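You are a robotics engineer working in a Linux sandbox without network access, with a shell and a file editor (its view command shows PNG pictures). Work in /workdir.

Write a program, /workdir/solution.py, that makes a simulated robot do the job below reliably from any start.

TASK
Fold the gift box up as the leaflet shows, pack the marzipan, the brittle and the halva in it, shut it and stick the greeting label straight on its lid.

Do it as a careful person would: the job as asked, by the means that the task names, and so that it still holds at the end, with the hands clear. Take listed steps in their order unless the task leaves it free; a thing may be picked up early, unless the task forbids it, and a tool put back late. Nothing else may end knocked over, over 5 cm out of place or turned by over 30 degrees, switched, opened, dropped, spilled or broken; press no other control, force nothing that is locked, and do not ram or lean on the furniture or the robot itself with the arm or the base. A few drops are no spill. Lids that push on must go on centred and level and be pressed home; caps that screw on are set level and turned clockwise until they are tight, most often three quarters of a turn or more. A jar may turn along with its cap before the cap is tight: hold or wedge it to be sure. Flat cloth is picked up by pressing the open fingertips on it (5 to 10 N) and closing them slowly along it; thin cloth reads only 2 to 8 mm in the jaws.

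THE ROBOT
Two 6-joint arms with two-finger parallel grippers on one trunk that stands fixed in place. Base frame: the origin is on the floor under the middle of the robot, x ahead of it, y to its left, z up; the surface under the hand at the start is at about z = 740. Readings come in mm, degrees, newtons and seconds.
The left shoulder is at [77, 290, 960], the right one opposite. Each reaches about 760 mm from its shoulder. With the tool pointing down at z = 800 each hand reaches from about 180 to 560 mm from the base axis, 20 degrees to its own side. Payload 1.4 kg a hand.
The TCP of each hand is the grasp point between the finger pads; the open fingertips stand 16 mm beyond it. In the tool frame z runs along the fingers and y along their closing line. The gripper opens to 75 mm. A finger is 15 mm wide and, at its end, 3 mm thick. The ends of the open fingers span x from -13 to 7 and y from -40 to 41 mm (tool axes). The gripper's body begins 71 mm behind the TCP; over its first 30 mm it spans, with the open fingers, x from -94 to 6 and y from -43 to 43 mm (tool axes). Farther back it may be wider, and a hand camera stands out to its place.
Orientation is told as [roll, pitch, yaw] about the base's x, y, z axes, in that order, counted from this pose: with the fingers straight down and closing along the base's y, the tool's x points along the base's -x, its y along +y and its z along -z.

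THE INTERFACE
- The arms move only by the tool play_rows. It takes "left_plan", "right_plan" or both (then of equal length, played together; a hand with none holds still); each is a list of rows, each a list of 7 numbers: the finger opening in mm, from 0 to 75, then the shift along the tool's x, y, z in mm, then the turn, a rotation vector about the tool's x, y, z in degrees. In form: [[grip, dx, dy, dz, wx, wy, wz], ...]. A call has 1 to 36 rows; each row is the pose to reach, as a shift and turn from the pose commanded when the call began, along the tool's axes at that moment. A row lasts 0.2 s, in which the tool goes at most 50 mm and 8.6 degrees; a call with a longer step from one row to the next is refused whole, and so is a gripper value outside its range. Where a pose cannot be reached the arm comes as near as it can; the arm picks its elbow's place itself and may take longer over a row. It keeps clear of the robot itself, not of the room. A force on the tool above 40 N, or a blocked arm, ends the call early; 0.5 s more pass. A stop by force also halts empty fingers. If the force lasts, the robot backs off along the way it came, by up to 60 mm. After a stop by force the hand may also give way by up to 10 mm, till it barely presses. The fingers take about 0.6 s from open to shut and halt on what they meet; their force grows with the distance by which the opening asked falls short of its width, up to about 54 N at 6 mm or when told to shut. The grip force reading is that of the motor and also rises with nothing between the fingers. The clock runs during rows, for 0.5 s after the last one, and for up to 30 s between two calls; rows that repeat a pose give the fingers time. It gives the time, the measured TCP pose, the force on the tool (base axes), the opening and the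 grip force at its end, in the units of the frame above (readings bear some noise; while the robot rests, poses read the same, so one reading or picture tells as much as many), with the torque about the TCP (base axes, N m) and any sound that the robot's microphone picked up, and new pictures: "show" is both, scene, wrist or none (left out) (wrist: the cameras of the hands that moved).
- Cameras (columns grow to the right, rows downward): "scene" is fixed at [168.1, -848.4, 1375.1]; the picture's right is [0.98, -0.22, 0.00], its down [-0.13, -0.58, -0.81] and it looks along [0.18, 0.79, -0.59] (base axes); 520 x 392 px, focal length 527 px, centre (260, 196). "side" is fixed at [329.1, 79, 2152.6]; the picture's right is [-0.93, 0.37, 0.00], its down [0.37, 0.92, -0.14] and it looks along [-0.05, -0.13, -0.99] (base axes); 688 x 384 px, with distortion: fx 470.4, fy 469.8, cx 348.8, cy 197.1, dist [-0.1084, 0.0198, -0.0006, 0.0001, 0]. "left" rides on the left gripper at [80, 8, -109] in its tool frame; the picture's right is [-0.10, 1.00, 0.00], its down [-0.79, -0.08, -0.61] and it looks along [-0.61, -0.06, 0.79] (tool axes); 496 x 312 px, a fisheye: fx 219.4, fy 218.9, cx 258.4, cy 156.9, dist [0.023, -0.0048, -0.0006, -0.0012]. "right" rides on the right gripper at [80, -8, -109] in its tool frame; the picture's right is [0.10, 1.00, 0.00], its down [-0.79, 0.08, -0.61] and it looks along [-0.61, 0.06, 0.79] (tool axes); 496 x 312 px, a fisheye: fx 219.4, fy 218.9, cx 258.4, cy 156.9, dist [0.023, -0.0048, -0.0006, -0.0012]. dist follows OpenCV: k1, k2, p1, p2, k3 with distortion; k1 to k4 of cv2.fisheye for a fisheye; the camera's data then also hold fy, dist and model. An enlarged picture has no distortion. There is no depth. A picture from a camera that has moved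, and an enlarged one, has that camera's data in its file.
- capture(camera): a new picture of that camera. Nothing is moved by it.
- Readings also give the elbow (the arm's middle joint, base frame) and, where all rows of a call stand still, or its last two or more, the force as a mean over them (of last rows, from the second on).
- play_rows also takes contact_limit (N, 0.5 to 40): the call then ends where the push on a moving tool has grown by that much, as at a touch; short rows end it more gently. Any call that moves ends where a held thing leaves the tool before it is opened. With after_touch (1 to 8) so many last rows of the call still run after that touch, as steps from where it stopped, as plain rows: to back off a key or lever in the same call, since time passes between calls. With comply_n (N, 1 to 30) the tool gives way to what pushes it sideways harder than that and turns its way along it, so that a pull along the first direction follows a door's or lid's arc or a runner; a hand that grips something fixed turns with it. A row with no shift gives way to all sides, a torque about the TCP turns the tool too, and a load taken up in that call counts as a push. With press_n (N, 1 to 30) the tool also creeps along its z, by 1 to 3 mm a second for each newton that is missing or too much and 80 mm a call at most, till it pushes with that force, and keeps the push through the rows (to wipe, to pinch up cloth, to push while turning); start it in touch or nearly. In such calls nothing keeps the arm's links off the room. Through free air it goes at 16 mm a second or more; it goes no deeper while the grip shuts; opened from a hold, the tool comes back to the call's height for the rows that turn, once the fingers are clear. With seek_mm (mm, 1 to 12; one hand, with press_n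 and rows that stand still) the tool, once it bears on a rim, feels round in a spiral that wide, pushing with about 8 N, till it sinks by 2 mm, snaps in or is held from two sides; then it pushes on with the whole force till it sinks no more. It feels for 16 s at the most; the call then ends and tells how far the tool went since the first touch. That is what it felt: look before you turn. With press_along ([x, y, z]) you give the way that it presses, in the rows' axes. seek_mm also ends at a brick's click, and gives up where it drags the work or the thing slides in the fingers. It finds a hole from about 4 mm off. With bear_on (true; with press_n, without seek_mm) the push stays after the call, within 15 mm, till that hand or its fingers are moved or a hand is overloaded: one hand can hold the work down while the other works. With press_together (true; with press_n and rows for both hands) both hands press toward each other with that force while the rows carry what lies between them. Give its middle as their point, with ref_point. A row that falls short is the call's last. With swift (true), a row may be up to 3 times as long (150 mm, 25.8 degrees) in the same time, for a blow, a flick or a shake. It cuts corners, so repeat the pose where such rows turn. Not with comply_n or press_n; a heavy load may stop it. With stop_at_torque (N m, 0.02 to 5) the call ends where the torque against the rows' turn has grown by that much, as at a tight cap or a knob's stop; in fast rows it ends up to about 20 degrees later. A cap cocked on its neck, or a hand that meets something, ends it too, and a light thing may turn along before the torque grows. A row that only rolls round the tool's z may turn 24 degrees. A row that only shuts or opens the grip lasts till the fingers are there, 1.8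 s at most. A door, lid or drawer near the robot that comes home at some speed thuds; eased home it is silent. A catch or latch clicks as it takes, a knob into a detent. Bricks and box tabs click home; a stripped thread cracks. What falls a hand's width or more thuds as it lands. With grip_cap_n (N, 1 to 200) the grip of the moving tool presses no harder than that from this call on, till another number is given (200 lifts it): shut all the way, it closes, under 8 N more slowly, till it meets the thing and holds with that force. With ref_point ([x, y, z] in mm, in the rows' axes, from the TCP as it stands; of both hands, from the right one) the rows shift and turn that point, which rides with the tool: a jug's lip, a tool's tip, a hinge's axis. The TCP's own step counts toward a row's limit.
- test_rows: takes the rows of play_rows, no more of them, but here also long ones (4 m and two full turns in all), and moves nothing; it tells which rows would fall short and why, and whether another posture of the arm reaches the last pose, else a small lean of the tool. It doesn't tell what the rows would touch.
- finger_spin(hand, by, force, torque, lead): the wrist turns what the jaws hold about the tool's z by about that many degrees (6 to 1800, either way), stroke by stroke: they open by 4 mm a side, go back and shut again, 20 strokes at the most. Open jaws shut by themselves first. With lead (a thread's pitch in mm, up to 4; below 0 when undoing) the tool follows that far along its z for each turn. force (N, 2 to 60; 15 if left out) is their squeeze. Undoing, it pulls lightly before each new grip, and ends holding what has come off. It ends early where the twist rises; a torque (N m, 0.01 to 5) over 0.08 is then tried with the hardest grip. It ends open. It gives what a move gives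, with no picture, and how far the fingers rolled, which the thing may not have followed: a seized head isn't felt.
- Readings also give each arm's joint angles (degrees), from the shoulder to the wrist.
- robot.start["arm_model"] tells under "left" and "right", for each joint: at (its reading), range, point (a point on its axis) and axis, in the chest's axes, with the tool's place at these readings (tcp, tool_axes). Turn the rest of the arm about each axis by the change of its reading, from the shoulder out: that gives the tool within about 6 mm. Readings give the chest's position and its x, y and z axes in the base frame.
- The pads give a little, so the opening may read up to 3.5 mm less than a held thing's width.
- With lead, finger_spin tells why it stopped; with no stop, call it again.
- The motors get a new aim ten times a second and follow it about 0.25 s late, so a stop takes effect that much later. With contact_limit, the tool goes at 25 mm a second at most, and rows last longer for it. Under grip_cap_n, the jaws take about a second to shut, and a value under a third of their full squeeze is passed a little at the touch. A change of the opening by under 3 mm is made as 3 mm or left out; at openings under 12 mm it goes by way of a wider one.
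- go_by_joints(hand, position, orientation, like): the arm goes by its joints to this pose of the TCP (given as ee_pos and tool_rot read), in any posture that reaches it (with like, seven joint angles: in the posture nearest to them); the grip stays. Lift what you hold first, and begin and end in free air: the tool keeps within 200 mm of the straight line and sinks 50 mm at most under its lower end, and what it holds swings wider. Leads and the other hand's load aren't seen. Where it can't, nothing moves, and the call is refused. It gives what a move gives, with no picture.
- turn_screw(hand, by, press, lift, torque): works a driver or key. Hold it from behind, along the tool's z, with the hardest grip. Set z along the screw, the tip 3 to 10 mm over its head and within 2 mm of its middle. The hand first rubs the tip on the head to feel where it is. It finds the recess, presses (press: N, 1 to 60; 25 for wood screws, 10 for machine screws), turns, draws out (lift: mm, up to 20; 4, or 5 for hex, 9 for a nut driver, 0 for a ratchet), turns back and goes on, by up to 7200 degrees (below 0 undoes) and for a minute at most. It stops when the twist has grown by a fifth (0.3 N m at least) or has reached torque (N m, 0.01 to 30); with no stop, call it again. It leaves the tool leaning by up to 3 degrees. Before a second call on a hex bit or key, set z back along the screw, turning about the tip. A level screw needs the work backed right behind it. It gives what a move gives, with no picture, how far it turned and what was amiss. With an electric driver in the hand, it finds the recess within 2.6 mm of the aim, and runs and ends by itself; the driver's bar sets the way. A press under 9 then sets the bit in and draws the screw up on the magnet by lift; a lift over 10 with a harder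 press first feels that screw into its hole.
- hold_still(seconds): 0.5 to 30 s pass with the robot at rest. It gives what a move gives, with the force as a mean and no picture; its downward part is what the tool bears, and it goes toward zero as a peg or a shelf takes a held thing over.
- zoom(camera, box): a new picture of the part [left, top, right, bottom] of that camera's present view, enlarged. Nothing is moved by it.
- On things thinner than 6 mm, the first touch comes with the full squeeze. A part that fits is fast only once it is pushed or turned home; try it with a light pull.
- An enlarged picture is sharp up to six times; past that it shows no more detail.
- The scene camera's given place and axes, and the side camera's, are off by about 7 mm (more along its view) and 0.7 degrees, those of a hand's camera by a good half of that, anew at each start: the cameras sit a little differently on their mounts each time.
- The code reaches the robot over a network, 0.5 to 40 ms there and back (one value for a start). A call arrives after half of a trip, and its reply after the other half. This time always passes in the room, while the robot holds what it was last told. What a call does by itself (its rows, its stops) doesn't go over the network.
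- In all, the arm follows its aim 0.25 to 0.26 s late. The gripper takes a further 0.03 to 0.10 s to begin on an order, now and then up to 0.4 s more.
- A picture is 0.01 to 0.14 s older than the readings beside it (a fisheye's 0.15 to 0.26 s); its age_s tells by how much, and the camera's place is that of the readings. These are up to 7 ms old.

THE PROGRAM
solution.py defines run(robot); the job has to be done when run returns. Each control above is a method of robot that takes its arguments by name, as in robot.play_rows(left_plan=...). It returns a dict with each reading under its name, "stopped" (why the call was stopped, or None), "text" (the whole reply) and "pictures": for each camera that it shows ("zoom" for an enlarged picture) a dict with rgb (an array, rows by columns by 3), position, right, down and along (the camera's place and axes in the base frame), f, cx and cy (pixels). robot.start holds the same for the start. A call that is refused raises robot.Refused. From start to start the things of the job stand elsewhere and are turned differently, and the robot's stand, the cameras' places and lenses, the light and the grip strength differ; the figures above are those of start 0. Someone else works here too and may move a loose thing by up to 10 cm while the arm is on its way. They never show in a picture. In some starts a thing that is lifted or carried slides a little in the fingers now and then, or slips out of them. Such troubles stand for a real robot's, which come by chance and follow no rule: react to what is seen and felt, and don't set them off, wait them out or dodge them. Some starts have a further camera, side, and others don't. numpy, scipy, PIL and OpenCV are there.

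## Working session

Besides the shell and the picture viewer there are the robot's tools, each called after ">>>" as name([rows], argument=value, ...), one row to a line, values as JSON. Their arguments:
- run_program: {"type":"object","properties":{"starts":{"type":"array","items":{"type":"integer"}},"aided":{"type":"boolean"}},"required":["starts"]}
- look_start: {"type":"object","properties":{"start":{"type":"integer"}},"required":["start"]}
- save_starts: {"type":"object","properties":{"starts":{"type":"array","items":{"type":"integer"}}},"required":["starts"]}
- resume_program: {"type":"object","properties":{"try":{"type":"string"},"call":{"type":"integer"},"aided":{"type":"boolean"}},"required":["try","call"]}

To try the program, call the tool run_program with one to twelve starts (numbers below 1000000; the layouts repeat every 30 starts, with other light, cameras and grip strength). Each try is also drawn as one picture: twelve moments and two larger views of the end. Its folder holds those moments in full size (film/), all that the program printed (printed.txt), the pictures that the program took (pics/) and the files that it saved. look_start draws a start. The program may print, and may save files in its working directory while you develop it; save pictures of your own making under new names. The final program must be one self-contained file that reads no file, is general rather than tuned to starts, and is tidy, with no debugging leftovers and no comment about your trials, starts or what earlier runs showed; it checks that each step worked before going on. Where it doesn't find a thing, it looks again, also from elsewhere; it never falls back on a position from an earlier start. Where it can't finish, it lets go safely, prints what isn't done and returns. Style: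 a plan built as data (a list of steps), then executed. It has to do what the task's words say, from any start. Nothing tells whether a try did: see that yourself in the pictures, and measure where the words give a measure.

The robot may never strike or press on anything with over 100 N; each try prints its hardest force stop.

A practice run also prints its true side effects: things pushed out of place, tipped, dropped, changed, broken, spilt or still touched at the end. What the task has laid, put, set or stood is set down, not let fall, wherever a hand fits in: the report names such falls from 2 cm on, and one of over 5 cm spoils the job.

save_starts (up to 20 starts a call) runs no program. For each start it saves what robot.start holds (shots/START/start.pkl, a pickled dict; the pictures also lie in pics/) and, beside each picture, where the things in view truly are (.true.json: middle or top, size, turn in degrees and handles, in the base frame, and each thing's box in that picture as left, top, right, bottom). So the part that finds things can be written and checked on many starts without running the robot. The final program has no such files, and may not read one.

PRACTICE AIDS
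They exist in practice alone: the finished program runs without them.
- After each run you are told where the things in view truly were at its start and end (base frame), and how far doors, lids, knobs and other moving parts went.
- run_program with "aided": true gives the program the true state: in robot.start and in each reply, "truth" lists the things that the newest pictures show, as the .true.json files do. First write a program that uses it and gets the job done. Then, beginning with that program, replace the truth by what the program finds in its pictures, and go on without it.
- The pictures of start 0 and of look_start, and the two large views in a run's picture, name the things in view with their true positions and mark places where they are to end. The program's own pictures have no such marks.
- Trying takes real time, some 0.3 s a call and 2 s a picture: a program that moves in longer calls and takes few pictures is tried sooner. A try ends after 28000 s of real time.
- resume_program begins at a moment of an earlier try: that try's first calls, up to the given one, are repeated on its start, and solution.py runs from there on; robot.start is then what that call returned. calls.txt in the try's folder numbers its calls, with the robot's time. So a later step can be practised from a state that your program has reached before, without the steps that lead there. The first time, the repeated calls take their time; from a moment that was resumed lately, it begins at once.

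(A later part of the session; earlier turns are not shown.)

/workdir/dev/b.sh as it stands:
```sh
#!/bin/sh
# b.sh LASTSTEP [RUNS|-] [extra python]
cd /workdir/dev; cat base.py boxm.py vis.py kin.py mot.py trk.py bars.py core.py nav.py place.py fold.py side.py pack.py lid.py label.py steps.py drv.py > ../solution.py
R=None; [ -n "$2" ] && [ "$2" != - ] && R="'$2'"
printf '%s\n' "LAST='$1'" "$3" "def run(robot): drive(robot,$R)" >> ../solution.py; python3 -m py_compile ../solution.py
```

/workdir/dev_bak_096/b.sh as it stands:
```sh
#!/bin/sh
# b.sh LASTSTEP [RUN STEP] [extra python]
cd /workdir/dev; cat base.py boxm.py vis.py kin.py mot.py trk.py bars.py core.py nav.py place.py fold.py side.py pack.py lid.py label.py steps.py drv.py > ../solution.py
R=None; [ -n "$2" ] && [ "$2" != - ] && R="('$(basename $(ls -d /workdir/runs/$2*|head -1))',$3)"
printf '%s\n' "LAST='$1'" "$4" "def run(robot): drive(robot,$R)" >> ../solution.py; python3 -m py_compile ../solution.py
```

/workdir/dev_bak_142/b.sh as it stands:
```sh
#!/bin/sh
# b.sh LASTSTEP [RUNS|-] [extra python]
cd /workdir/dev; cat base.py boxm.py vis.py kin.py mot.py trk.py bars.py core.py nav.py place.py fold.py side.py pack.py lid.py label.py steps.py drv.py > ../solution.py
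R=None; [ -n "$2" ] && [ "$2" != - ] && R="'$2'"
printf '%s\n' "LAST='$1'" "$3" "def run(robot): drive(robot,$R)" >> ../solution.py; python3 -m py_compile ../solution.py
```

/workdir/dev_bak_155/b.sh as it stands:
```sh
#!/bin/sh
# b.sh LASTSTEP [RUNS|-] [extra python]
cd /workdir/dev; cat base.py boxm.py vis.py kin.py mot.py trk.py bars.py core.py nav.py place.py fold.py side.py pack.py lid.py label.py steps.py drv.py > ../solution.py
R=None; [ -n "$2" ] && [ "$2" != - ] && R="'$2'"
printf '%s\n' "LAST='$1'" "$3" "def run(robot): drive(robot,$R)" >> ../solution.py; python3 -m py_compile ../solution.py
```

```bash
cd /workdir; cat dev/trk.py dev/drv.py
```

```text
NAMES=list(PANELS)
HULL={n:cv2.convexHull(p['poly'].astype(np.float32),clockwise=False)[:,0].astype(float) for n,p in PANELS.items()}
def half_planes(poly):
    d=np.roll(poly,-1,0)-poly; n=np.c_[d[:,1],-d[:,0]]/np.linalg.norm(d,axis=1)[:,None]
    return n,(n*poly).sum(1)
SIDES={n:half_planes(p) for n,p in HULL.items()}
def outside(name,P):
    n,c=SIDES[name]; return (P[...,:2]@n.T-c).max(-1)
def rims(step=3.):
    rows=[]
    for k,(name,p) in enumerate(PANELS.items()):
        for a,b in zip(p['poly'],np.roll(p['poly'],-1,0)):
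            L=np.linalg.norm(b-a)
            if L<6: continue
            d=(b-a)/L; n=np.array([d[1],-d[0]])
            for t in np.linspace(2.5,L-2.5,max(1,int(L/step))):
                q=a+d*t
                if abs(q[1])>227 and 19<abs(q[0])<45: continue
                joint=[max(k,j) for j,o in enumerate(NAMES) if (PANELS[o]['parent']==name or p['parent']==o) and outside(o,q+n)<0]
                rows.append([*q,0,*n,0,k,joint[0] if joint else -1])
    rows=np.array(rows); return rows[:,:3],rows[:,3:6],rows[:,6].astype(int),rows[:,7].astype(int)
RIM,RIM_OUT,RIM_PANEL,RIM_HINGE=rims()
def stack(B,ang):
    F=frames(ang); return B@np.array([F[n] for n in NAMES])
def carry(F,P,k): return np.einsum('nij,nj->ni',F[k,:3,:3],P)+F[k,:3,3]
def first_hit(F,eye,P,own):
    """how far along each ray from the eye through P (1 at P) it first meets a panel other than its own"""
    best=np.full(len(P),np.inf)
    for k,name in enumerate(NAMES):
        o=(eye-F[k,:3,3])@F[k,:3,:3]; d=(P-eye)@F[k,:3,:3]
        t=(np.sign(o[2])*HALF_T-o[2])/np.where(np.abs(d[:,2])<1e-9,1e-9,d[:,2])
        best=np.where((t>0)&(t<best)&(own!=k)&(outside(name,o+t[:,None]*d)<0),t,best)
    return best
def corners(a,b): return np.array(np.meshgrid(*zip(a,b))).reshape(3,-1).T.astype(float)
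def hand_parts(gap):
    plate=np.array([(6,0,16),(-5,0,16),(6,3.5,16),(6,8,-12),(-35,0,-15),(6,24,-50),(-55,0,-30),(6,0,-66)])
    root=np.array([(6,0,-30),(-55,0,-30),(-94,0,-43),(-94,0,-66),(6,24,-66),(6,24,-50),(-94,8,-66)])
    fingers=[(part+[0,gap/2,0])*[1,s,1] for part in (plate,root) for s in (1,-1)]
    return fingers+[corners((-94,-43,-90),(6,43,-66)),corners((-76,-32,-260),(-12,32,-90)),corners((76,-20,-135),(104,20,-107))]
def hand_mask(p,C,hands):
    mask=np.zeros(p['rgb'].shape[:2],np.uint8)
    for T,gap,own in hands:
        for part in hand_parts(gap)[:5 if own else 7]:
            P=tf(T,np.vstack([part,(part[:,None]+part[None]).reshape(-1,3)/2])); d=P-C[:3,3]
            P=P[d@C[:3,2]>.1*np.linalg.norm(d,axis=1)]
            if len(P)>2:
                hull=cv2.convexHull(project(p,P,C).astype(np.int32)); cv2.fillConvexPoly(mask,hull,1); cv2.polylines(mask,[hull],True,1,7 if own else 17)
    return mask
class View:
    """A picture, prepared for finding the card in it. error: spread of the camera's place about pivot (mm, degrees)."""
    def __init__(s,p,C,hands=(),pivot=None,error=(4,1.2)):
        s.p,s.C,s.eye=p,C,C[:3,3]
        s.pivot=T_(np.eye(3),s.eye if pivot is None else pivot); s.error=np.repeat(error,3).astype(float)
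        a=s.smooth=cv2.GaussianBlur(p["rgb"].astype(np.float32),(0,0),.8)
        s.green=np.log((a[...,1]+6)/(a[...,0]+6)); s.diff=a[...,1]-a[...,0]; s.light=np.log(a[...,1]+10)
        rows,cols=np.indices(a.shape[:2])
        s.free=1.-hand_mask(p,C,hands).astype(np.float32)
        if p.get('model')=='fisheye': s.free[np.hypot(cols-p['cx'],rows-p['cy'])>236]=0
    def px(s,P): return project(s.p,P,s.C)
    def shift(s,x): return s.pivot@delta(x)@inv(s.pivot)
    def edges(s,F,ang,which=None):
        """The rim points that should show: place on the panel, panel, pixel, outward normal, and whether card lies beyond."""
        fold=np.array([ang.get(n,0.) for n in NAMES]+[0])[RIM_HINGE]
        use=(RIM_HINGE<0)|(fold>30)
        if which is not None: use&=np.isin(RIM_PANEL,which)
        k,N,fold,cut=RIM_PANEL[use],RIM_OUT[use],fold[use],RIM_HINGE[use]<0
        side=np.sign(np.einsum('nj,nj->n',s.eye-F[k,:3,3],F[k,:3,2]))
        L=RIM[use]+side[:,None]*[0,0,HALF_T]-N*(np.where(side>0,1.1,-.5)*HALF_T*np.tan(np.radians(np.minimum(fold,140))/2))[:,None]
        P=carry(F,L,k); u=s.px(P); far=np.linalg.norm(P-s.eye,axis=1)
        t=s.px(carry(F,L+np.cross([0,0,1],N),k))-u; n=np.c_[t[:,1],-t[:,0]]/(np.linalg.norm(t,axis=1)[:,None]+1e-9)
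        scale=((s.px(carry(F,L+N,k))-u)*n).sum(1); n*=np.sign(scale)[:,None]; scale=np.abs(scale)
        band=((s.px(carry(F,L-side[:,None]*[0,0,2*HALF_T],k))-u)*n).sum(1)
        ok=(scale>.12)&((P-s.eye)@s.C[:3,2]>.2*far)&(sample(s.free,u[:,None])[:,0]>.99)&((1-first_hit(F,s.eye,P,k))*far<2.5)
        beyond=first_hit(F,s.eye,carry(F,L+N*(3/np.maximum(scale,.3))[:,None],k),k)
        card=np.isfinite(beyond)&~(cut&(band>1.2))
        ok&=~(card&cut&((beyond-1)*far<6))
        return L[ok],k[ok],u[ok],n[ok],card[ok]
    def response(s,u,n,card,reach):
        """How much each place along the normals looks like the card's edge."""
        t=np.arange(-reach-2,reach+2.1,.5); pts=u[:,None]+t[None,:,None]*n[:,None]
        g,l,free,d=(sample(m,pts) for m in (s.green,s.light,s.free,s.diff))
        colour=np.clip((g[:,:-8]-.08)/.1,0,1)*np.clip((g[:,:-8]-np.minimum(g[:,6:-2],g[:,8:])-.06)/.12,0,1)
        colour*=np.clip((d[:,2:-6]-d[:,6:-2])/np.maximum(d[:,:-8],3),0,None)
        shade=np.clip((np.minimum(g[:,:-8],g[:,8:])-.08)/.1,0,1)*np.abs(l[:,2:-6]-l[:,6:-2])*2.5
        return t[4:-4],np.nan_to_num(np.where(card[:,None],np.maximum(colour,shade),colour)*free[:,:-8]*free[:,8:])
    def score(s,F,ang,which=None,reach=2):
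        """Rim points that lie on an edge count for the model, the others against it."""
        L,k,u,n,card=s.edges(F,ang,which)
        if len(u)==0: return 0.
        t,r=s.response(u,n,card,reach)
        return float(((np.minimum(r/.4,1)*np.exp(-.5*(t/reach)**2)).max(1)-np.where(card,.2,.4)).sum())
def family(name):
    ks=[]
    for k,n in enumerate(NAMES):
        if n==name or (PANELS[n]['parent'] and NAMES.index(PANELS[n]['parent']) in ks): ks.append(k)
    return ks
def planar(x,y,yaw,z=0.): return T_(Rz(yaw),[x,y,z])
def side_angles(outer,angle,fold):
    """The three hinges of a side flap, with its outer wall at an angle and the rest folded over by 0 to 90."""
    top=np.interp(fold,(0,65,90),(0,25,90))
    return {outer:angle,'top'+outer[-1]:top,'inner'+outer[-1]:2*fold-top}
class Fit:
    """The box's pose and hinge angles, and for each view the shift by which that camera sees it displaced."""
    def __init__(s,views,B,ang):
        s.views,s.B,s.ang=views,B,dict(ang); s.shifts=[np.eye(4)]*len(views); s.errors=np.zeros((len(views),6))
        s.count=0; s.share=0.; s.sigma={}; s.seen={}
    def score(s,ang=None,which=None,reach=2):
        ang=ang or s.ang; F=stack(s.B,ang)
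        return sum(v.score(E@F,ang,which,reach) for v,E in zip(s.views,s.shifts))
    def scan(s,name,low,high):
        """Tries a hinge over its range and keeps the angle that the pictures bear out best."""
        tries=[{name:a} for a in np.arange(low,high+1,3.)]
        if name.startswith('outer'): tries=[side_angles(name,a,fold) for a in np.arange(low,high+1,6.) for fold in (0,9,18,30,42,54,66,78,90)]
        s.ang.update(max(tries,key=lambda t:s.score(s.ang|t,family(name),3)-.02*abs(t[name]-s.ang[name])))
    def refine(s,spread,moved=(10,10,3),reaches=(14,8,5,3,2.5)):
        """Moves the model onto the edges in view. spread: how far off each hinge may be; moved: likewise the box."""
        free=list(spread); m=3+6*len(s.views); B,ang=s.B,s.ang
        x=np.r_[np.zeros(3),s.errors.ravel(),np.zeros(len(free))]
        prior=1/np.concatenate([moved,*[v.error for v in s.views],[spread[n] for n in free]])
        def state(x): return B@planar(*x[:3]),{**ang,**{n:ang.get(n,0.)+d for n,d in zip(free,x[m:])}},[v.shift(e) for v,e in zip(s.views,x[3:m].reshape(-1,6))]
        for reach in reaches:
            s.B,s.ang,s.shifts=state(x); F=stack(s.B,s.ang); found=[]; tally=[]
            for v,E in zip(s.views,s.shifts):
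                L,k,u,n,card=v.edges(E@F,s.ang); off=top=np.zeros(0)
                if len(u):
                    t,r=v.response(u,n,card,reach); off,top=peak(r*np.exp(-.5*(t/reach)**2),t)
                ok=top>.12; found.append((L[ok],k[ok],(u+off[:,None]*n)[ok],n[ok],np.where(card,.6,1)[ok]))
                tally.append(np.c_[k,card,ok&(np.abs(off)<1.3)])
            if sum(len(f[0]) for f in found)<20: return s
            def misses(x):
                B,ang,shifts=state(x); F=stack(B,ang)
                return np.concatenate([((v.px(carry(E@F,L,k))-goal)*n).sum(1)*w for v,E,(L,k,goal,n,w) in zip(s.views,shifts,found)])
            x,_,A=robust_fit(misses,x,max(.6,reach/4),2,prior*2)
        s.B,s.ang,s.shifts=state(x); s.errors=x[3:m].reshape(-1,6); k,card,good=np.vstack(tally).T
        s.count=int(good.sum()); s.share=good[card==0].sum()/max(1,(card==0).sum())
        s.sigma=dict(zip(free,2*np.sqrt(np.diag(np.linalg.inv(A)))[m:])); s.seen={n:int(good[k==j].sum()) for j,n in enumerate(NAMES)}
        return s
    def sound(s): return s.count>60 and s.share>.62
def inner_points(step=22.):
    P,k=[],[]
    for j,name in enumerate(NAMES):
        low,high=HULL[name].min(0)+7,HULL[name].max(0)-7
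        grid=np.array([(x,y,0) for x in np.linspace(low[0],high[0],int((high[0]-low[0])/step)+2) for y in np.linspace(low[1],high[1],int(max(0,high[1]-low[1])/step)+2)])
        grid=grid[outside(name,grid)<-5]; P.append(grid); k+=[j]*len(grid)
    return np.vstack(P),np.array(k)
INNER,INNER_PANEL=inner_points()
def search(views,B,ang,shift,turn,keep=4):
    """The poses within shift (mm) and turn (degrees) of B at which the model covers the most green, best first."""
    F=stack(np.eye(4),ang); cut=np.flatnonzero(RIM_HINGE<0)[::5]
    inner=carry(F,INNER,INNER_PANEL); ring=carry(F,RIM[cut]+16*RIM_OUT[cut],RIM_PANEL[cut])
    steps=np.arange(-shift,shift+1,12.); grid=np.array([(x,y,0) for x in steps for y in steps]); turns=np.arange(-turn,turn+1,5.)
    total=np.zeros((len(turns),len(grid)))
    for v in views:
        clear=ring[np.isinf(first_hit(F,tf(inv(B),v.eye),ring,-1))]; P=np.vstack([inner,clear])
        weight=np.r_[np.ones(len(inner)),-.7*np.ones(len(clear))]; evidence=cv2.blur(np.clip(v.green/.2,-1,1)*v.free,(5,5))
        for j,a in enumerate(turns):
            W=tf(B@planar(0,0,a),P)+grid[:,None]; ahead=(W-v.eye)@v.C[:3,2]>10
            total[j]+=(np.nan_to_num(sample(evidence,v.px(W)))*ahead)@weight
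    out=[]
    for _ in range(keep):
        j,i=np.unravel_index(np.argmax(total),total.shape); out.append(planar(*grid[i,:2],0)@B@planar(0,0,turns[j]))
        total[np.ix_(np.abs(turns-turns[j])<8,np.linalg.norm(grid-grid[i],axis=1)<20)]=-np.inf
    return out
_print=print; _log=[]
def print(*a,**k):
    if LOUD: _print(*a,**k)
    with open('log.txt','a') as f: _print(*a,**k,file=f)
LOUD=0
def ints(v): return ','.join(f'{x:.0f}' for x in v)
SHORT={'front wall':'front','back wall':'back','lid':'lid','tuck flap':'tuck'}
for s_,n_ in (('left','L'),('right','R')):
    SHORT.update({s_+' outer wall':'outer'+n_,s_+' wall top':'top'+n_,s_+' inner wall':'inner'+n_,s_+' front ear':'earF'+n_,s_+' back ear':'earB'+n_,s_+' lid wing':'wing'+n_})
class Rec:
    def __init__(s,robot,n):
        s._r=robot; s.start=robot.start; s.Refused=robot.Refused; s.n=n; s.things={}; s.fresh={}; s.eat(robot.start)
    def eat(s,r):
        for t in r.get('truth',[]):
            s.things[t['name']]=t
            if 'now' in t and t['name'][9:] in SHORT: s.fresh[SHORT[t['name'][9:]]]=t['now']
    def __getattr__(s,n):
        def f(**k):
            if n=='play_rows': s.fresh={}
            r=getattr(s._r,n)(**k); s.n+=1; s.eat(r)
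            if 'heard' in r: print('   HEARD',s.n,r['heard'])
            return r
        return f
class Dev(Job):
    def check_things(s):
        T=s.robot.things
        for n,P in {**s.sweets,'greeting label':s.label}.items():
            if n in T: print('   ',n[:4],ints([*(P[:2,3]-T[n]['centre'][:2]),(yaw_of(P)-T[n]['yaw']+45)%90-45]),end='')
        print()
    def rel(s,name,turn=0):
        t=s.robot.things.get(name)
        if not t: return ''
        D=inv(s.true_B())@planar(*t['centre'][:2],t['yaw']+turn,t['centre'][2]); return ints([*D[:3,3],yaw_of(D),t['tilt']])
    def label_truth(s): return s.rel('greeting label',90)
    def lies(s,name): s.view('left'); print('   lies',s.rel(name),round(s.packed[name]))
    def view(s,camera):
        v=super().view(camera); s.views.append((s.step,camera,v.p,v.C,{h:(a.pose(),a.gap) for h,a in s.arm.items()},dict(s.robot.things))); return v
    def true_B(s):
        t=s.robot.things.get('gift box')
        if not t: return s.B
        lid=s.robot.things.get('gift box lid')
        if s.ang['lid']>84 and lid and lid['now']>84: return planar(*lid['centre'][:2],np.degrees(np.arctan2(lid['axis'][0],-lid['axis'][1])),CARD_Z)@planar(-LID_MIDDLE,0,0)
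        return planar(*t['centre'][:2],t['yaw']+90,CARD_Z)
    def seen(s,hs,f):
        r=s.robot; D=inv(s.true_B())@f.B if r.things else np.eye(4); bad=[f'{n}={f.ang[n]:.0f}({a:.0f})' for n,a in r.fresh.items() if abs(a-f.ang[n])>(25 if n[:3] in ('top','inn') else 7)]
        if bad or not f.sound() or f.share<.66 or np.linalg.norm(D[:2,3])>20 or VERBOSE:
            print(f'  look#{len(s.log)}',''.join(h[0] for h in hs),f.count,f'{f.share:.2f} d{ints([*D[:2,3],yaw_of(D)])}',*bad,*[ints(e[:3]) for e in f.errors if VERBOSE])
        s.log.append(dict(step=s.step,views=[(v.p,v.C,v.pivot,v.error) for v in f.views],hs=hs,hands={h:(a.pose(),a.gap) for h,a in s.arm.items()},B0=s.B,ang0=dict(s.ang),B=f.B,ang=dict(f.ang),shifts=f.shifts,true=dict(r.fresh),trueB=s.true_B() if r.things else None))
    def peek(s,name='',cam='scene',size=210,at=(10,0,60)):
        p=s.cams.get(cam) or s.robot.capture(camera=cam)['pictures'][cam]; s.cams[cam]=p
        if cam in H: p=s.robot.capture(camera=cam)['pictures'][cam]; s.cams.pop(cam)
        m=tf(s.B,at) if cam not in H else tf(pose(s.bot.r,cam),TIP); u=project(p,m); w=size*p['f']/np.linalg.norm(m-p['position']); hh,ww=p['rgb'].shape[:2]
        r=s.robot.zoom(camera=cam,box=[int(v) for v in (max(0,u[0]-w),max(0,u[1]-w*.7),min(ww,u[0]+w),min(hh,u[1]+w*.7))])
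        s.peeks.append((f'{s.step} {name}',r['pictures']['zoom']['rgb']))
    def state(s,names=None): return ' '.join(f'{n}={a:.0f}' for n,a in s.ang.items() if abs(a)>9 and n not in s.robot.fresh and names is None).upper()+' '+ ' '.join(f'{n}={a:.0f}' for n,a in sorted(s.robot.fresh.items()) if (abs(a)>4 if names is None else n in names))
    def follow(s,ways,**k):
        n=max(map(len,ways.values()))
        if not TRACE or n<=TRACE[0] or not s.step.startswith(TSTEP): return super().follow(ways,**k)
        for i in range(0,n,TRACE[0]):
            r=super().follow({h:w[i:i+TRACE[0]] or w[-1:] for h,w in ways.items()},**k); [s.robot.capture(camera=c) for c in list(s.cams)+list(ways)]
            print('   ',i,ints([*s.true_B()[:2,3],yaw_of(s.true_B()),s.robot.things['gift box']['tilt']]),s.state(TRACE[1:]).split('  ')[-1],*[f'{ints(tf(inv(s.frame[h])@s.arm[h].pose(),TIP))} e{ints(s.frame[h][:3,:3].T@s.bot.err(h))}' for h in ways],*[f'F{ints(s.bot.r[h+"_wrist_force"])}' for h in H],*[f'dq{(s.arm[h].qc-s.arm[h].q).round(1)}' for h in ways if DQ])
            if TPEEK: s.peek(str(i),**TPEEK)
        return r
    def wait(s,seconds):
        super().wait(seconds)
        if PEEK and seconds>=PEEK: s.peek('wait',**WPEEK); [s.robot.capture(camera=c) for c in WCAM]; [s.robot.capture(camera=c) for c in s.cams]; print('   held',ints([*s.true_B()[:2,3],yaw_of(s.true_B())]) if s.robot.things else '',s.state(WATCH),*[f'e{ints(s.bot.err(h))}' for h in H])
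    def attempt(s,stage,steps):
        s.stage=stage.name; s.index=len(stage.steps)-len(steps); super().attempt(stage,steps)
    def perform(s,name,*args):
        s.count+=1; s.index+=1; s.step=f'{s.count}{name}'
        if name=='recover':
            s.troubles.append(f'{s.last}@{s.robot.n}'); s.index=99; s.peek('trouble'); [s.view(h) for h in H]
            if len(s.troubles)>MAXT: raise Finished
        s.last=s.step; super().perform(name,*args); t=s.robot.things.get('gift box')
        print(s.count,name,*[a for a in args if isinstance(a,str)],'@',s.robot.n,ints([*t['centre'][:2],t['yaw']+90,t['tilt']]) if t else '',s.state())
        d={k:v for k,v in s.__dict__.items() if k not in ('robot','bot','arm','log','peeks','views')}
        pickle.dump({**d,'n':s.robot.n,'things':s.robot.things,'carrying':s.bot.carrying,'heard':s.bot.heard,'arm':{h:a.__dict__|{'K':a.K.__dict__} for h,a in s.arm.items()}},open(f'state{s.count}.pkl','wb'))
        if ' '.join([name,*map(str,args)]).startswith(LAST): raise Finished
class Finished(Exception): pass
def drive(robot,resume=None):
    """resume: (run, number of the last step done)"""
    if resume:
        import glob
        def off(f):
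            a=pickle.load(open(f,'rb'))['arm']; return sum(np.abs(a[h]['q']-joints(robot.start,h)).sum() for h in H)
        f=min((f for r in resume.split(',') for f in glob.glob(f'/workdir/runs/{r}*/state*.pkl')),key=lambda f:(round(off(f),1),-int(f.split('state')[-1][:-4])))
        if off(f)>2: _print('NO STATE',f,off(f)); return
        d=pickle.load(open(f,'rb')); s=Dev.__new__(Dev); s.robot=Rec(robot,d.pop('n')); s.robot.things=d.pop('things')
        s.bot=Bot.__new__(Bot); s.bot.robot=s.robot; s.bot.r=robot.start; s.bot.heard=d.pop('heard'); s.bot.carrying=d.pop('carrying') or {}; s.arm=s.bot.arm={}
        for h,v in d.pop('arm').items():
            a=s.arm[h]=Arm.__new__(Arm); a.__dict__.update(v); a.K=Kin.__new__(Kin); a.K.__dict__.update(v['K'])
        s.__dict__.update(d); s.ang.update(FIX); s.__dict__.update(SET)
    else: s=Dev(Rec(robot,0)); s.cams={c:p for c,p in robot.start['pictures'].items() if c not in H}; s.count=-1
    open('log.txt','w').close(); s.log=[]; s.peeks=[]; s.views=[]; s.troubles=[]; trail=[]; play=s.bot.play; plan=build_plan()
    def logged(ways,*a,**k):
        trail.extend((s.step,h,s.B,w[0],w[1],dict(s.ang),s.frame[h],s.robot.n,[(ways[g][min(i,len(ways[g])-1)][:2] if g in ways else (a.goal,a.grip)) for g,a in s.arm.items() if g!=h][0]) for h,v in ways.items() for i,w in enumerate(v)); return play(ways,*a,**k)
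    s.bot.play=logged
    try:
        if resume:
            stage=next(t for t in plan if t.name==s.stage); s.attempt(stage,stage.steps[s.index:])
        s.work(plan); _print('DONE',s.robot.n,'label',s.label_truth(),*[s.rel(n) for n in SWEETS],s.troubles)
    except Finished: _print('END',s.step,s.robot.n,s.troubles)
    except (Trouble,robot.Refused) as e: print('GIVEUP',s.step,e); _print('GIVEUP',s.step,s.robot.n,e,s.troubles); s.peek('trouble'); [s.view(h) for h in H]
    finally: pickle.dump((s.log,s.peeks),open('log.pkl','wb')); pickle.dump(s.views,open('views.pkl','wb')); pickle.dump(trail,open('trail.pkl','wb'))
DQ=0; WATCH=None; WPEEK={}; WCAM=(); VERBOSE=0; PEEK=3; FIX={}; SET={}; TRACE=None; TPEEK=None; TSTEP=""; MAXT=3
def trace_moves(cams=('scene',),**pk):
    def move(s,**k):
        r=s.bot.move(**k); [s.robot.capture(camera=c) for c in cams]; B=s.true_B()
        print('   mv',s.robot.n,ints([*B[:2,3],yaw_of(B)]),s.label_truth(),*[f'{h[0]}:{ints(tf(inv(s.frame[h])@s.arm[h].pose(),TIP))} e{ints(s.bot.err(h))}' for h in H if h in k],*[f'F{ints(s.bot.r[h+"_wrist_force"])}' for h in H],s.state(WATCH or ()).split('  ')[-1])
        if pk: s.peek(**pk)
        return r
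    Dev.move=move
```

```bash
cd /workdir; cat dev/fold.py | cut -c1-330; cat dev/lg.sh
```

```text
def prising(length,start,squeeze,top):
    """The way of a pad that lifts a flap by its edge: the flap's angle, distance from the hinge, height, squeeze, and press on the table."""
    edge=length*sincos(start)[1]-2; way=[(0,edge,0,0,4),(0,edge,0,squeeze,4),(0,edge,0,squeeze,4),(0,edge,0,squeeze,0)]
    for a in np.linspace(start,top,9)[1:]:
        below=max(length*sincos(start)[0],np.interp(a,(30,65),(0,13)))
        way.append((a,length*sincos(a)[1]-2,length*sincos(a)[0]-below,squeeze*np.interp(a,(0,45,65),(1,.7,.25)),0))
    return way
EAR_REACH=472; EAR_SPAN=56.8
class Fold(Placing):
    def pads(s,way,**k):
        """Moves both outer finger pads alike beside the back ears; way: (y, z, squeeze, press). Returns where the pads are in the box frame."""
        pad={h:[1,S[h]*OPEN/2,15] for h in H}
        s.follow({h:[(at([88,S[h]*y,z+s.floor[h]],hand(h,14),pad[h]),OPEN,[0,-S[h]*f,-fz]) for y,z,f,fz in way] for h in H},**k)
        return {h:tf(inv(s.frame[h])@s.arm[h].pose(),pad[h]) for h in H}
    def prise_back_ears(s):
        """Lifts the back ears off the table by squeezing their edges between the hands' pads."""
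        edge=YEAR+EAR_SPAN; s.floor={h:0 for h in H}
        s.aim(OPEN,**{h:[at([88,S[h]*(edge+12),z],hand(h,14),[1,S[h]*OPEN/2,15]) for z in (90,28)] for h in H})
        p=s.pads([(edge+12,12,0,0),(edge+12,-1.5,0,0),(edge+12,-1.5,0,4)],hold=1); s.floor={h:p[h][2]+1.5 for h in H}
        if min(s.ang['earBL'],s.ang['earBR'])>10: return s.pads([(edge+12,20,0,0)],hold=2)
        s.pads([(edge-2,-1.5,0,4),(edge-2,-1.5,9,4)],mm=5,hold=1)
        arc=[(YEAR+EAR_SPAN*sincos(a)[1]-2,EAR_SPAN*sincos(a)[0]-3,9*(1-a/70),0) for a in (6,12,20,30,40)]
        s.pads([(edge-2,-1.5,9,0)]+arc,mm=5,hold=10); s.pads([(arc[-1][0]+4,arc[-1][1]-6,0,0),(edge+12,20,0,0)],mm=12,hold=2)
        s.ang.update(earBL=16,earBR=16); s.look(*H,scan=dict(earBL=(0,40),earBR=(0,40)))
    def ear_grip(s,h,wall,ear=58,slant=38,out=32,along=38,side=0,end='back'):
        """The tool's pose (box frame) with an ear between the pads, the fingers slanted in the ear's plane."""
        u,w=np.array([0,S[h],0.]),np.array([1,0,0.]); sign=1 if end=='back' else -1; si,co=sincos(sign*slant); name='ear'+end[0].upper()+LR[h]
        return frames({end:wall,name:ear})[name]@at([sign*(XW+along),S[h]*(YEAR+out),side],axes(-(co*u+si*w),si*u-co*w),[1,0,15])
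    def flat_place(s):
        """The nearest place for the flat blank where both hands reach its back ears and have room there; None if it lies there."""
        now=np.array([*s.B[:2,3],yaw_of(s.B)]); shifts=np.array([(x,y,a) for x in range(-120,41,10) for y in range(-120,121,10) for a in range(-30,31,5)])
        places=now+shifts; far=places[:,0]+300*sincos(places[:,2])[1]+65*np.abs(sincos(places[:,2])[0]); still=np.flatnonzero(~shifts.any(1))[0]
        cost=np.linalg.norm(shifts*[1,1,3],axis=1)*.3+4*np.maximum(0,np.where(shifts.any(1),16,3)-s.clearance(places,ROOM['flat']))
        cost+=5*np.maximum(0,far-max(far[still],545))+5*np.maximum(0,s.least_x-20-places[:,0])
        for h in H:
            ear=places[:,:2]+np.c_[np.cross([0,0,1],np.c_[sincos(places[:,2])[::-1]+(0*far,)])[:,:2]]*S[h]*140+np.c_[sincos(places[:,2])[::-1]]*90
            cost+=5*np.maximum(0,np.linalg.norm(ear-[60,S[h]*300],axis=1)-EAR_REACH-14*~shifts.any(1))
        best=np.argmin(cost)
        return None if best==still else planar(*places[best],CARD_Z)
    def drag_grip(s,h,place):
        """The easiest way (box frame) for a hand's fingertips to bear on the blank, both where it lies and at this place."""
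        options=[(abs(pitch)+abs(x-10)*.1+abs(yaw-60)*.05,at([x,S[h]*100,HALF_T],Rz(-yaw_of(s.B@interp(np.eye(4),inv(s.B)@place,.5)))@hand(h,12,pitch,yaw)))
                 for x in (-35,10,50) for pitch in (0,-15) for yaw in (0,30,60,90)]
        return min(options,key=lambda o:o[0]+s.strain(h,s.B@o[1],s.B@up(o[1],70),place@o[1]))[1]
    def drag_blank(s):
        """Draws the flat blank, under the fingertips of both hands, to where its back wall can be raised."""
        for _ in range(3):
            s.survey(); place=s.flat_place()
            if place is None: return
            print('   drag to',ints([*place[:2,3],yaw_of(place)]))
            pad={h:s.drag_grip(h,place) for h in H}; way=inv(s.B)@place; s.aim(**{h:[up(pad[h],70),up(pad[h],25)] for h in H})
            def pull(h):
                d=(s.frame[h]@way@pad[h]-s.frame[h]@pad[h])[:3,3]; return d/max(10,np.linalg.norm(d))*4-[0,0,5]
            s.move(mm=8,hold=2,**{h:[(s.frame[h]@pad[h],0),(s.frame[h]@pad[h],0,[0,0,-5])] for h in H})
            s.move(mm=200,deg=90,hold=2,**{h:[(s.frame[h]@interp(np.eye(4),way,t)@pad[h],0,pull(h)) for t in np.linspace(0,1,24)] for h in H})
            s.shift_box(place); s.follow({h:[(pad[h],0),(up(pad[h],50),0)] for h in H})
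    def haul(s,grip,walls,place):
        """Takes both hands through their grips at these wall angles while they slide the box to a place. The box is then taken to lie where they really got."""
        way=inv(s.B)@place; shares=np.linspace(0,1,len(walls))
        s.follow({h:[(interp(np.eye(4),way,t)@up(grip(h,a),-1.5),0) for a,t in zip(walls,shares)] for h in H},hold=2)
        meant,got=(np.array([tf(T,TIP)[:2] for T in poses]) for poses in ([a.goal for a in s.arm.values()],[a.pose() for a in s.arm.values()]))
        turn=np.degrees(np.angle(complex(*(got[0]-got[1]))/complex(*(meant[0]-meant[1]))))
        s.shift_box(planar(*got.mean(0),turn)@planar(*-meant.mean(0),0)@place); s.follow({h:[(up(grip(h,walls[-1]),-1.5),0)] for h in H},hold=2)
    def raise_back(s):
        """Takes the back wall by both ears, stands it up and carries the blank to the working place by it."""
        place=s.best_place('walls',390,415,lambda B:min(s.clamp_strain(h,B) for h in H)); place=s.B if place is None else place; print('   to',ints([*place[:2,3],yaw_of(place)]))
        s.pads([(YEAR+63,4,0,0)]+[(YEAR+EAR_SPAN*sincos(a)[1],EAR_SPAN*sincos(a)[0]-15,0,0) for a in (22,30,40,50,58)],mm=8,hold=1)
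        def first(h,wall,out=32): return s.ear_grip(h,wall,58,0,out,28)
        s.follow({h:[(first(h,0,38),14),(first(h,0),14),(first(h,0),0)] for h in H},hold=2); s.gripping('an ear',*H)
        s.haul(first,(8,16,24,32,40,48),interp(s.B,place,.8))
        for h in H:
            s.follow({h:[(first(h,48),16)]+[(s.ear_grip(h,48),gap) for gap in (16,16,0)]},hold=2); s.gripping('an ear',h)
        s.haul(s.ear_grip,np.linspace(48,86,6),place)
        if apart(s.B,place)@[1,2]>12: s.haul(s.ear_grip,(86,86,86),place@interp(np.eye(4),inv(s.B)@place,.7))
        s.ang.update(back=86,earBL=58,earBR=58)
    def clamp(s,h,wall,out=33,along=40,side=0):
        """The tool's pose (box frame) that holds a back ear flat in the plane of its wall."""
        return s.ear_grip(h,wall,0,62,out,along,side)@planar(0,0,180)
    def clamp_strain(s,h,B): return s.strain(h,B@s.clamp(h,86,62,55,18),B@s.clamp(h,86),B@s.clamp(h,143))
    def crease_back(s):
        """One hand clamps its ear flat, the other pushes the other ear flat; then the first folds the wall far over, so that it stays upright."""
        def aside(h,y=180,z=110): return at([0,S[h]*y,z],hand(h,28,-10,-10))
        def release(h):
            s.holding={OTHER[h]}; s.ang['earB'+LR[h]]=34
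            s.follow({h:[(s.ear_grip(h,86),26),(s.ear_grip(h,86),26),(s.ear_grip(h,86,out=70,along=70),26),(aside(h),OPEN)]},mm=20,deg=7,hold=3)
            s.look(h,scan={'back':(60,100),'earB'+LR[h]:(15,60)},moved=(15,15,5))
        h=min(H,key=lambda h:s.clamp_strain(h,s.B)); o=OTHER[h]; flat=partial(s.clamp,h); print('to',h)
        release(h); wall=s.ang['back']; s.ang['earB'+LR[h]]=2
        s.follow({h:[(flat(wall,75,85,18),OPEN),(flat(wall,62,55,18),OPEN),(flat(wall,33,34,16),OPEN)]},mm=14,deg=7,hold=1)
        s.follow({h:[(flat(wall,33,34,16*t),max(10,OPEN*t)) for t in (.7,.4,.1,0)]+[(flat(wall),10),(flat(wall),0)]},mm=8,hold=3); s.gripping('the ear',h)
        release(o); ear='earB'+LR[o]; way=s.stroke(o,ear,[(s.ang[ear]+22,8,-36,90),(-4,8,-36,90)],(XW+28,S[o]*(YEAR+40)),1)
        s.follow({o:[(up(way[0][0],70),0)]},mm=25,deg=7); s.follow({o:[way[0][:2]]+way}); s.wait(5)
        s.follow({o:[way[0][:2],(up(way[0][0],70),0),(inv(s.B)@s.home_pose(o,(-20,250,160)),0)]},mm=25,deg=7)
        s.follow({h:[(flat(a),0) for a in (95,105,115,125,135,143)]},hold=1); s.wait(8)
        s.follow({h:[(flat(a),0) for a in (130,115,100,87)]+[(flat(87),60),(flat(87,side=12),60),(flat(87,70,80,12),60),(aside(h,z=140),OPEN)]},mm=15,deg=7)
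        s.holding=set(); s.ang.update(back=80,earBL=8,earBR=8); s.survey(back=(0,100),earBL=(0,60),earBR=(0,60),lid=(0,40))
    def pin_pose(s,h): return at((28,S[h]*45,HALF_T),Rz(S[h]*24)@hand(h,41,0,90))
    def pin_base(s,h):
        """Pins the base where the front wall can be folded far over it."""
        T=s.pin_pose(h); s.hold(h,tf(T,TIP),T[:3,:3],15,20)
    def prise_front_ear(s,h):
        """Bends a front ear up a little by its edge, then gets a finger's pad well under that edge and swings the ear up."""
        def pad(out,z,f=0,fz=0,lean=14): return at([-90,S[h]*(YEAR+out),z],hand(h,lean,10),[1,S[h]*20,15]),40,[0,-S[h]*f,-fz]
        def edge(a,below,f=0,lean=14): return pad(EAR_SPAN*sincos(a)[1]-2-below*lean/80,floor+EAR_SPAN*sincos(a)[0]-below,f,0,lean)
        beside=EAR_SPAN+12; start=s.ang['earF'+LR[h]]; s.aim(40,**{h:[pad(beside,110)[0],pad(beside,30)[0]]})
        s.follow({h:[pad(beside,12),pad(beside,-1.5),pad(beside,-1.5,0,4)]},hold=1); floor=max(-3,tf(inv(s.frame[h])@s.arm[h].pose(),[1,S[h]*20,15])[2])
        s.expect(floor<8,'the finger does not get down beside the ear')
        if start<12:
            way=[pad(EAR_SPAN-2,floor,f,fz) for f,fz in ((0,4),(7,4),(7,4),(7,0))]+[edge(a,1,7*(1-a/70)) for a in (6,12,20,30,40)]
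            s.follow({h:way+way[-1:]*10+[pad(50,floor+28),pad(beside,floor+20),pad(beside,floor+3)]},mm=6); start=16
        s.follow({h:[pad(EAR_SPAN+6,floor+3)]+[edge(a,max(14,EAR_SPAN*sincos(start)[0]-3),1.5,np.interp(a,(20,58),(14,30))) for a in np.linspace(start+6,58,5)]},mm=8,hold=1)
    def lift_front(s):
        """Prises a front ear up and raises the front wall by it, while the other hand pins the card."""
        def grip(h,slant,wall=0,out=33): return s.ear_grip(h,wall,58,slant,out,40,end='front')
        def cost(h,slant): return s.strain(h,s.B@grip(h,slant),s.B@grip(h,slant,45+.7*slant))-slant-3*s.ang['earF'+LR[h]]
        if s.ang['front']>14: return
        h,slant=min(product(H,(10,5,0,-5,-10)),key=lambda choice:cost(*choice)); o=OTHER[h]; ear='earF'+LR[h]; top=47+.7*slant; print('to',h,slant)
        s.hold(o,(-88,S[o]*45,HALF_T),hand(o,26,0,90),15,30); s.prise_front_ear(h)
        s.follow({h:[(grip(h,slant,0,out),gap) for out,gap in ((38,26),(33,18),(33,18),(33,0))]},hold=2); s.gripping('the ear',h)
        s.ang[ear]=58; s.holding.add(h); s.pin_base(o); s.holding={o}
        s.follow({h:[(grip(h,slant,a),0,2*frames({'front':a})['front'][:3,2]*a/top) for a in np.linspace(0,top,8)]},hold=1); s.wait(6); T=grip(h,slant,25)
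        s.follow({h:[(grip(h,slant,36),0),(T,0),(T,30),(T,30),(back_off(T,45),30),(up(back_off(T,60),40),30)]},mm=15,deg=7)
        s.ang.update({'front':24,ear:32}); s.survey(front=(0,45),**{ear:(0,50)}); s.expect(s.ang['front']>14,'the front wall did not rise')
    def flatten_front_ears(s):
        """Presses a bent front ear flat again; else it would catch on the table when its wall is folded over."""
        for h in sorted(H,key=lambda h:h in s.holding):
            ear='earF'+LR[h]
            if s.ang[ear]<17: continue
            if s.holding!={OTHER[h]}: s.let_go(h); s.pin_base(OTHER[h])
            way=s.stroke(h,ear,[(s.ang[ear]+18,4,8,0),(-10,10,8,0)],(-XW-20,S[h]*(YEAR+42)),1); first=way[0][0]
            s.aim(**{h:[up(first,80),up(first,25)]}); s.follow({h:way}); s.wait(6)
            s.follow({h:[(first,0),(up(first,70),0)]},mm=20); s.ang[ear]=10; s.survey(front=(10,70),**{ear:(-15,40)})
    def push_front(s,top):
        """Gets a fingertip under the front wall and pushes the wall over to this angle, bearing upward so that the edge cannot jam."""
        def cost(h): return s.strain(h,s.B@at((-130,S[h]*26,5),hand(h,14,-20,90)))+s.strain(OTHER[h],s.B@s.pin_pose(OTHER[h]))+25*(h in s.holding)
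        h=min(H,key=cost); o=OTHER[h]; start=s.ang['front']; print('to',h)
        if s.holding!={o}: s.let_go(h); s.home(h); s.pin_base(o)
        keys=np.array([[np.interp(a,FRONT_KEYS[0],row) for row in FRONT_KEYS] for a in (start,*[a for a in FRONT_KEYS[0] if start+8<a<=top])])
        way=s.stroke(h,'front',keys[:,:4],[(-XW-r,S[h]*(44 if top>100 else 27)) for r in keys[:,4]]); way=[(up(T,max(0,5-tf(T,TIP)[2])),0,force*(1+1.5/(np.linalg.norm(force)+.1))) for T,_,force in way]
        ready=planar(-14,0,0)@way[0][0]; s.aim(**{h:[up(ready,90),up(ready,30)]})
        s.follow({h:[(ready,0)]*2+way+[(*way[-1][:2],way[-1][2]*(1.6 if top>100 else 1))]},mm=8); s.wait(8 if top>100 else 2)
        back=[w[:2] for w in way[::-2] if tf(w[0],TIP)[0]>-85]; leave=[((-106,45,50),20),((-115,55,75),20),((-100,90,120),20)]
        s.follow({h:back+[(at(np.multiply(p,[1,S[h],1]),hand(h,lean,-16,85)),0) for p,lean in leave]},mm=18)
    def raise_front(s):
        """Pushes the front wall upright once, which leaves it high enough for its ears to be flattened."""
        if s.ang['front']>38 or max(s.ang['earFL'],s.ang['earFR'])<17: return
        s.push_front(100); s.ang.update(front=48); s.survey(front=(0,100)); s.expect(s.ang['front']>35,'the front wall slipped off the finger')
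    def crease_front(s):
        """Pushes the front wall far over, so that it stays upright."""
        s.push_front(146); s.let_go(*s.holding); s.ang.update(front=80); s.survey(front=(0,100),earFL=(-15,45),earFR=(-15,45))
    def crease_ear(s,h,wall):
        """Swings an ear far in, stroking it downward so that its wall stays upright. A finger of the other hand keeps the wall from tipping inward."""
        ear='ear'+wall+LR[h]; sign=1 if wall=='B' else -1; keys=EAR_KEYS[wall]; spots=[(sign*(XW+z),S[h]*(YEAR+r)) for z,r in ((28,31),(30,35),(23,38),(10,41))]
        if h in s.holding: s.let_go(h); s.home(h)
        s.hold(OTHER[h],(sign*5,-S[h]*45,HALF_T),hand(OTHER[h],25,0,90),14,OPEN)
        way=s.stroke(h,ear,[(min(s.ang[ear],8)-15,*keys[0][1:])]+keys[1:],spots); first=way[0][0]
        if wall=='B':
            s.aim(**{h:[at((10,S[h]*190,z),hand(h,45,-15)) for z in (120,75)]}); way=[(at((82,S[h]*172,54),hand(h,45,-4)),0)]+way
        else: s.aim(**{h:[back_off(first,90),back_off(first,45)]})
        s.follow({h:way}); s.wait(6)
        leave=s.stroke(h,ear,[keys[3],keys[2],(62,*keys[2][1:])],[spots[3],spots[3],spots[2]])
        s.follow({h:[w[:2] for w in leave]+[(back_off(leave[-1][0],80),0)]},mm=18)
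        s.ang[ear]=80; s.survey(**{ear:(0,100)})
EAR_KEYS=dict(F=[(0,14,-18,90),(45,22,-18,70),(95,40,-10,35),(147,48,-6,20)],B=[(0,45,0,0),(45,48,-6,0),(95,48,-24,0),(149,42,-44,0)])
# The front wall's angle, the pushing hand's lean, pitch and yaw, and its fingertip's distance from the hinge.
FRONT_KEYS=np.transpose([(15,14,-20,90,52),(45,14,-26,90,53),(78,16,-26,90,54),(100,30,-20,76,48),(118,38,-15,50,46),(146,40,-15,22,46)])
#!/bin/sh
# lg.sh RUN START [from step]
awk -v f="${3:-0}" 'BEGIN{p=(f==0)} /^[0-9]+ [a-z_]+ /{if($1>=f-1)p=1} p' /workdir/runs/$1_start$2/log.txt | sed -E 's/ [A-Z]{3,6}=-?[0-9]+//g; s/ [a-zA-Z]+=(8[6-9]|9[0-3])\b//g' | cut -c1-${C:-190}
```

```bash
cd /workdir; for s in 1 4; do C=200 dev/lg.sh 155 $s | grep -v "^to \|HEARD" | sed -n '/slide_box right/,$p' | head -24; done
```

```text
15 slide_box right @ 182 383,5,1,0 earFL=84
   hold 0.5 -1.5 -7,4,21
   HITCH stopped in row 5 (left hand): the force on the tool passed its limit at 40 N (the readings are from after the  362,-181,787
lift the right side flap: stopped in row 5 (left hand): the force on the tool passed its limit at 40 N (the readings are from after the stop); the commanded pose is now the measured one
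  look#33 lr 1210 0.78 d-9,1,-1 innerR=97(6) topR=59(4) outerR=62(0)
17 recover @ 204 385,10,2,0 earFL=84 innerR=6 topR=4
18 hold_back_wall left @ 208 383,12,4,0 earFL=84 front=75
   gap 2.2
roll the right side over the ears: the side wall is not folded over the ears
  look#35 lr 1118 0.77 d-10,-1,-0(6)
20 recover @ 221 384,9,4,0 earBL=80 earFL=84 innerR=6 topR=4
21 hold_back_wall left @ 225 384,9,6,0 earFL=84 front=74
   gap 2.0
roll the right side over the ears: the side wall is not folded over the ears
  look#37 lr 1056 0.75 d-8,0,-1(6) outerR=84(-0)
23 recover @ 238 384,6,6,0 earBL=77 earFL=84 innerR=6 topR=4
24 hold_back_wall left @ 242 383,6,8,0 earFL=84 front=75
   gap 2.0
roll the right side over the ears: the side wall is not folded over the ears
17 slide_box right @ 208 388,-147,-15,0 earFL=84 earFR=85
   hold -1.2 -2.8 -5,3,18
   HITCH stopped in row 6 (left hand): the force on the tool passed its limit at 40 N (the readings are from after the  336,-265,843
lift the right side flap: stopped in row 6 (left hand): the force on the tool passed its limit at 40 N (the readings are from after the stop); the commanded pose is now the measured one
  look#37 lr 1077 0.82 d-4,-0,0 innerR=48(6) outerR=84(44)
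19 recover @ 233 387,-147,-15,0 earFL=84 earFR=85 innerR=6 outerR=44 topR=18
  look#38 l 486 0.93 d-6,-1,1 innerR=48(6)
20 hold_back_wall left @ 237 387,-145,-13,0 earFL=84 innerR=6
   gap 8.1
21 roll_side right @ 241 388,-144,-13,0 earFL=84 innerR=122 topR=57
   HITCH stopped in row 12 (right hand): the held thing left the tool; the commanded pose is now the measured one 368,-241,769
   press 7 -6,0,11 -1,1,-1 [15.6  5.4]
   press 13 -6,2,9 -1,1,-1 [22.  7.]
   press 18 -4,2,7 -1,1,-2 [28.6  8.1]
   press 23 -4,1,12 -2,1,-3 [39.2 10. ]
   press 27 -4,4,17 -3,1,-3 [47.5 11.2]
roll the right side over the ears: the tabs did not click
  look#39 lr 220 0.17 d51,6,6 earFL=84(72) outerR=58(48)
looking again: the box is not to be made out
  look#40 lr 300 0.19 d46,10,-0 earFL=85(72)(48)
looking again: the box is not to be made out
  look#41 lr 140 0.16 d52,6,9 earFL=83(72) outerR=82(48)(77)
looking again: the box is not to be made out
23 recover @ 267 324,-130,-23,64 earBL=77 earFL=72 earFR=85 innerR=70 outerR=48 topR=32
```

```bash
cd /workdir; dev/b.sh lift_side 155 'MAXT=0; PEEK=0; TSTEP=("16","18"); TRACE=(1,"outerR","innerR","topR")'
```

```text
(no output)
```

>>> resume_program(try="155_start1", call=182, aided=true)

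```text
start 1: the program ran to its end; ended at 437 s after 84 calls; force stops 1, the hardest at 40 N; side effects: eid box is still touched; picture: runs/156_start1/film.png
truly, at the start (base frame, mm): gift box middle [379.0, -35.0, 741.0], turned -93.0 degrees; marzipan middle [504.0, 319.0, 757.0], turned -117.0 degrees; gift box inside top [383.0, -35.0, 743.0], turned -93.0 degrees; brittle middle [580.0, 286.0, 756.0], turned -113.0 degrees; halva middle [655.0, 254.0, 757.0], turned -109.0 degrees; greeting label middle [468.0, -422.0, 815.0], turned -89.0 degrees; gift box right front ear middle [281.0, -152.0, 741.0], turned to -0.0 degrees (shut 90.0, open 0.0); gift box front wall middle [286.0, -30.0, 741.0], turned to 0.0 degrees (shut 90.0, open 0.0); gift box right outer wall middle [372.0, -164.0, 741.0], turned to 0.0 degrees (shut 90.0, open 0.0); gift box right wall top middle [370.0, -199.0, 741.0], turned to 0.0 degrees (shut 90.0, open 0.0); gift box right inner wall middle [369.0, -233.0, 741.0], turned to 0.0 degrees (shut 90.0, open 0.0); gift box right back ear middle [464.0, -162.0, 741.0], turned to 0.0 degrees (shut 90.0, open 0.0); gift box back wall middle [472.0, -39.0, 741.0], turned to -0.0 degrees (shut 90.0, open 0.0); gift box left front ear middle [294.0, 92.0, 741.0], turned to -0.0 degrees (shut 90.0, open 0.0); gift box left outer wall middle [386.0, 95.0, 741.0], turned to 0.0 degrees (shut 90.0, open 0.0); gift box left wall top middle [387.0, 130.0, 741.0], turned to 0.0 degrees (shut 90.0, open 0.0)
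truly, at the end (base frame, mm): gift box middle [385.0, 8.0, 741.0], turned -89.0 degrees; marzipan middle [504.0, 319.0, 757.0], turned -117.0 degrees; brittle middle [580.0, 286.0, 756.0], turned -113.0 degrees; halva middle [655.0, 254.0, 757.0], turned -109.0 degrees; greeting label middle [468.0, -422.0, 815.0], turned -89.0 degrees; gift box right inner wall middle [389.0, -190.0, 751.0], turned to 9.4 degrees (shut 90.0, open 0.0); gift box left front ear middle [345.0, 105.0, 775.0], turned to 84.3 degrees (shut 90.0, open 0.0); gift box right wall top middle [388.0, -157.0, 742.0], turned to 6.5 degrees (shut 90.0, open 0.0); gift box left back ear middle [428.0, 104.0, 779.0], turned to 88.7 degrees (shut 90.0, open 0.0); gift box front wall middle [320.0, 6.0, 773.0], turned to 83.6 degrees (shut 90.0, open 0.0); gift box left outer wall middle [382.0, 138.0, 742.0], turned to 0.7 degrees (shut 90.0, open 0.0); gift box back wall middle [457.0, 9.0, 771.0], turned to 70.3 degrees (shut 90.0, open 0.0); gift box right outer wall middle [387.0, -122.0, 741.0], turned to -0.0 degrees (shut 90.0, open 0.0); gift box left wall top middle [381.0, 173.0, 742.0], turned to 0.9 degrees (shut 90.0, open 0.0); gift box right front ear middle [349.0, -88.0, 775.0], turned to 90.7 degrees (shut 90.0, open 0.0); gift box right back ear middle [433.0, -87.0, 779.0], turned to 87.3 degrees (shut 90.0, open 0.0)
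truly, parts that move: gift box right front ear turns from 90 (shut) to 0 (open) degrees: -0 at the start, -14.6 to 155.5 on the way, 90.7 at the end; gift box front wall turns from 90 (shut) to 0 (open) degrees: 0 at the start, 0 to 141.9 on the way, 83.6 at the end; gift box right outer wall turns from 90 (shut) to 0 (open) degrees: 0 at the start, -0.2 to 5.3 on the way, -0 at the end; gift box right wall top turns from 90 (shut) to 0 (open) degrees: 0 at the start, 0 to 18.6 on the way, 6.5 at the end; gift box right inner wall turns from 90 (shut) to 0 (open) degrees: 0 at the start, 0 to 22.3 on the way, 9.4 at the end; gift box right back ear turns from 90 (shut) to 0 (open) degrees: 0 at the start, -4 to 148.8 on the way, 87.3 at the end; gift box back wall turns from 90 (shut) to 0 (open) degrees: -0 at the start, -0 to 138.4 on the way, 70.3 at the end; gift box left front ear turns from 90 (shut) to 0 (open) degrees: -0 at the start, -17.6 to 144.1 on the way, 84.3 at the end
END 17recover 266 ['16lift_side@263']
```

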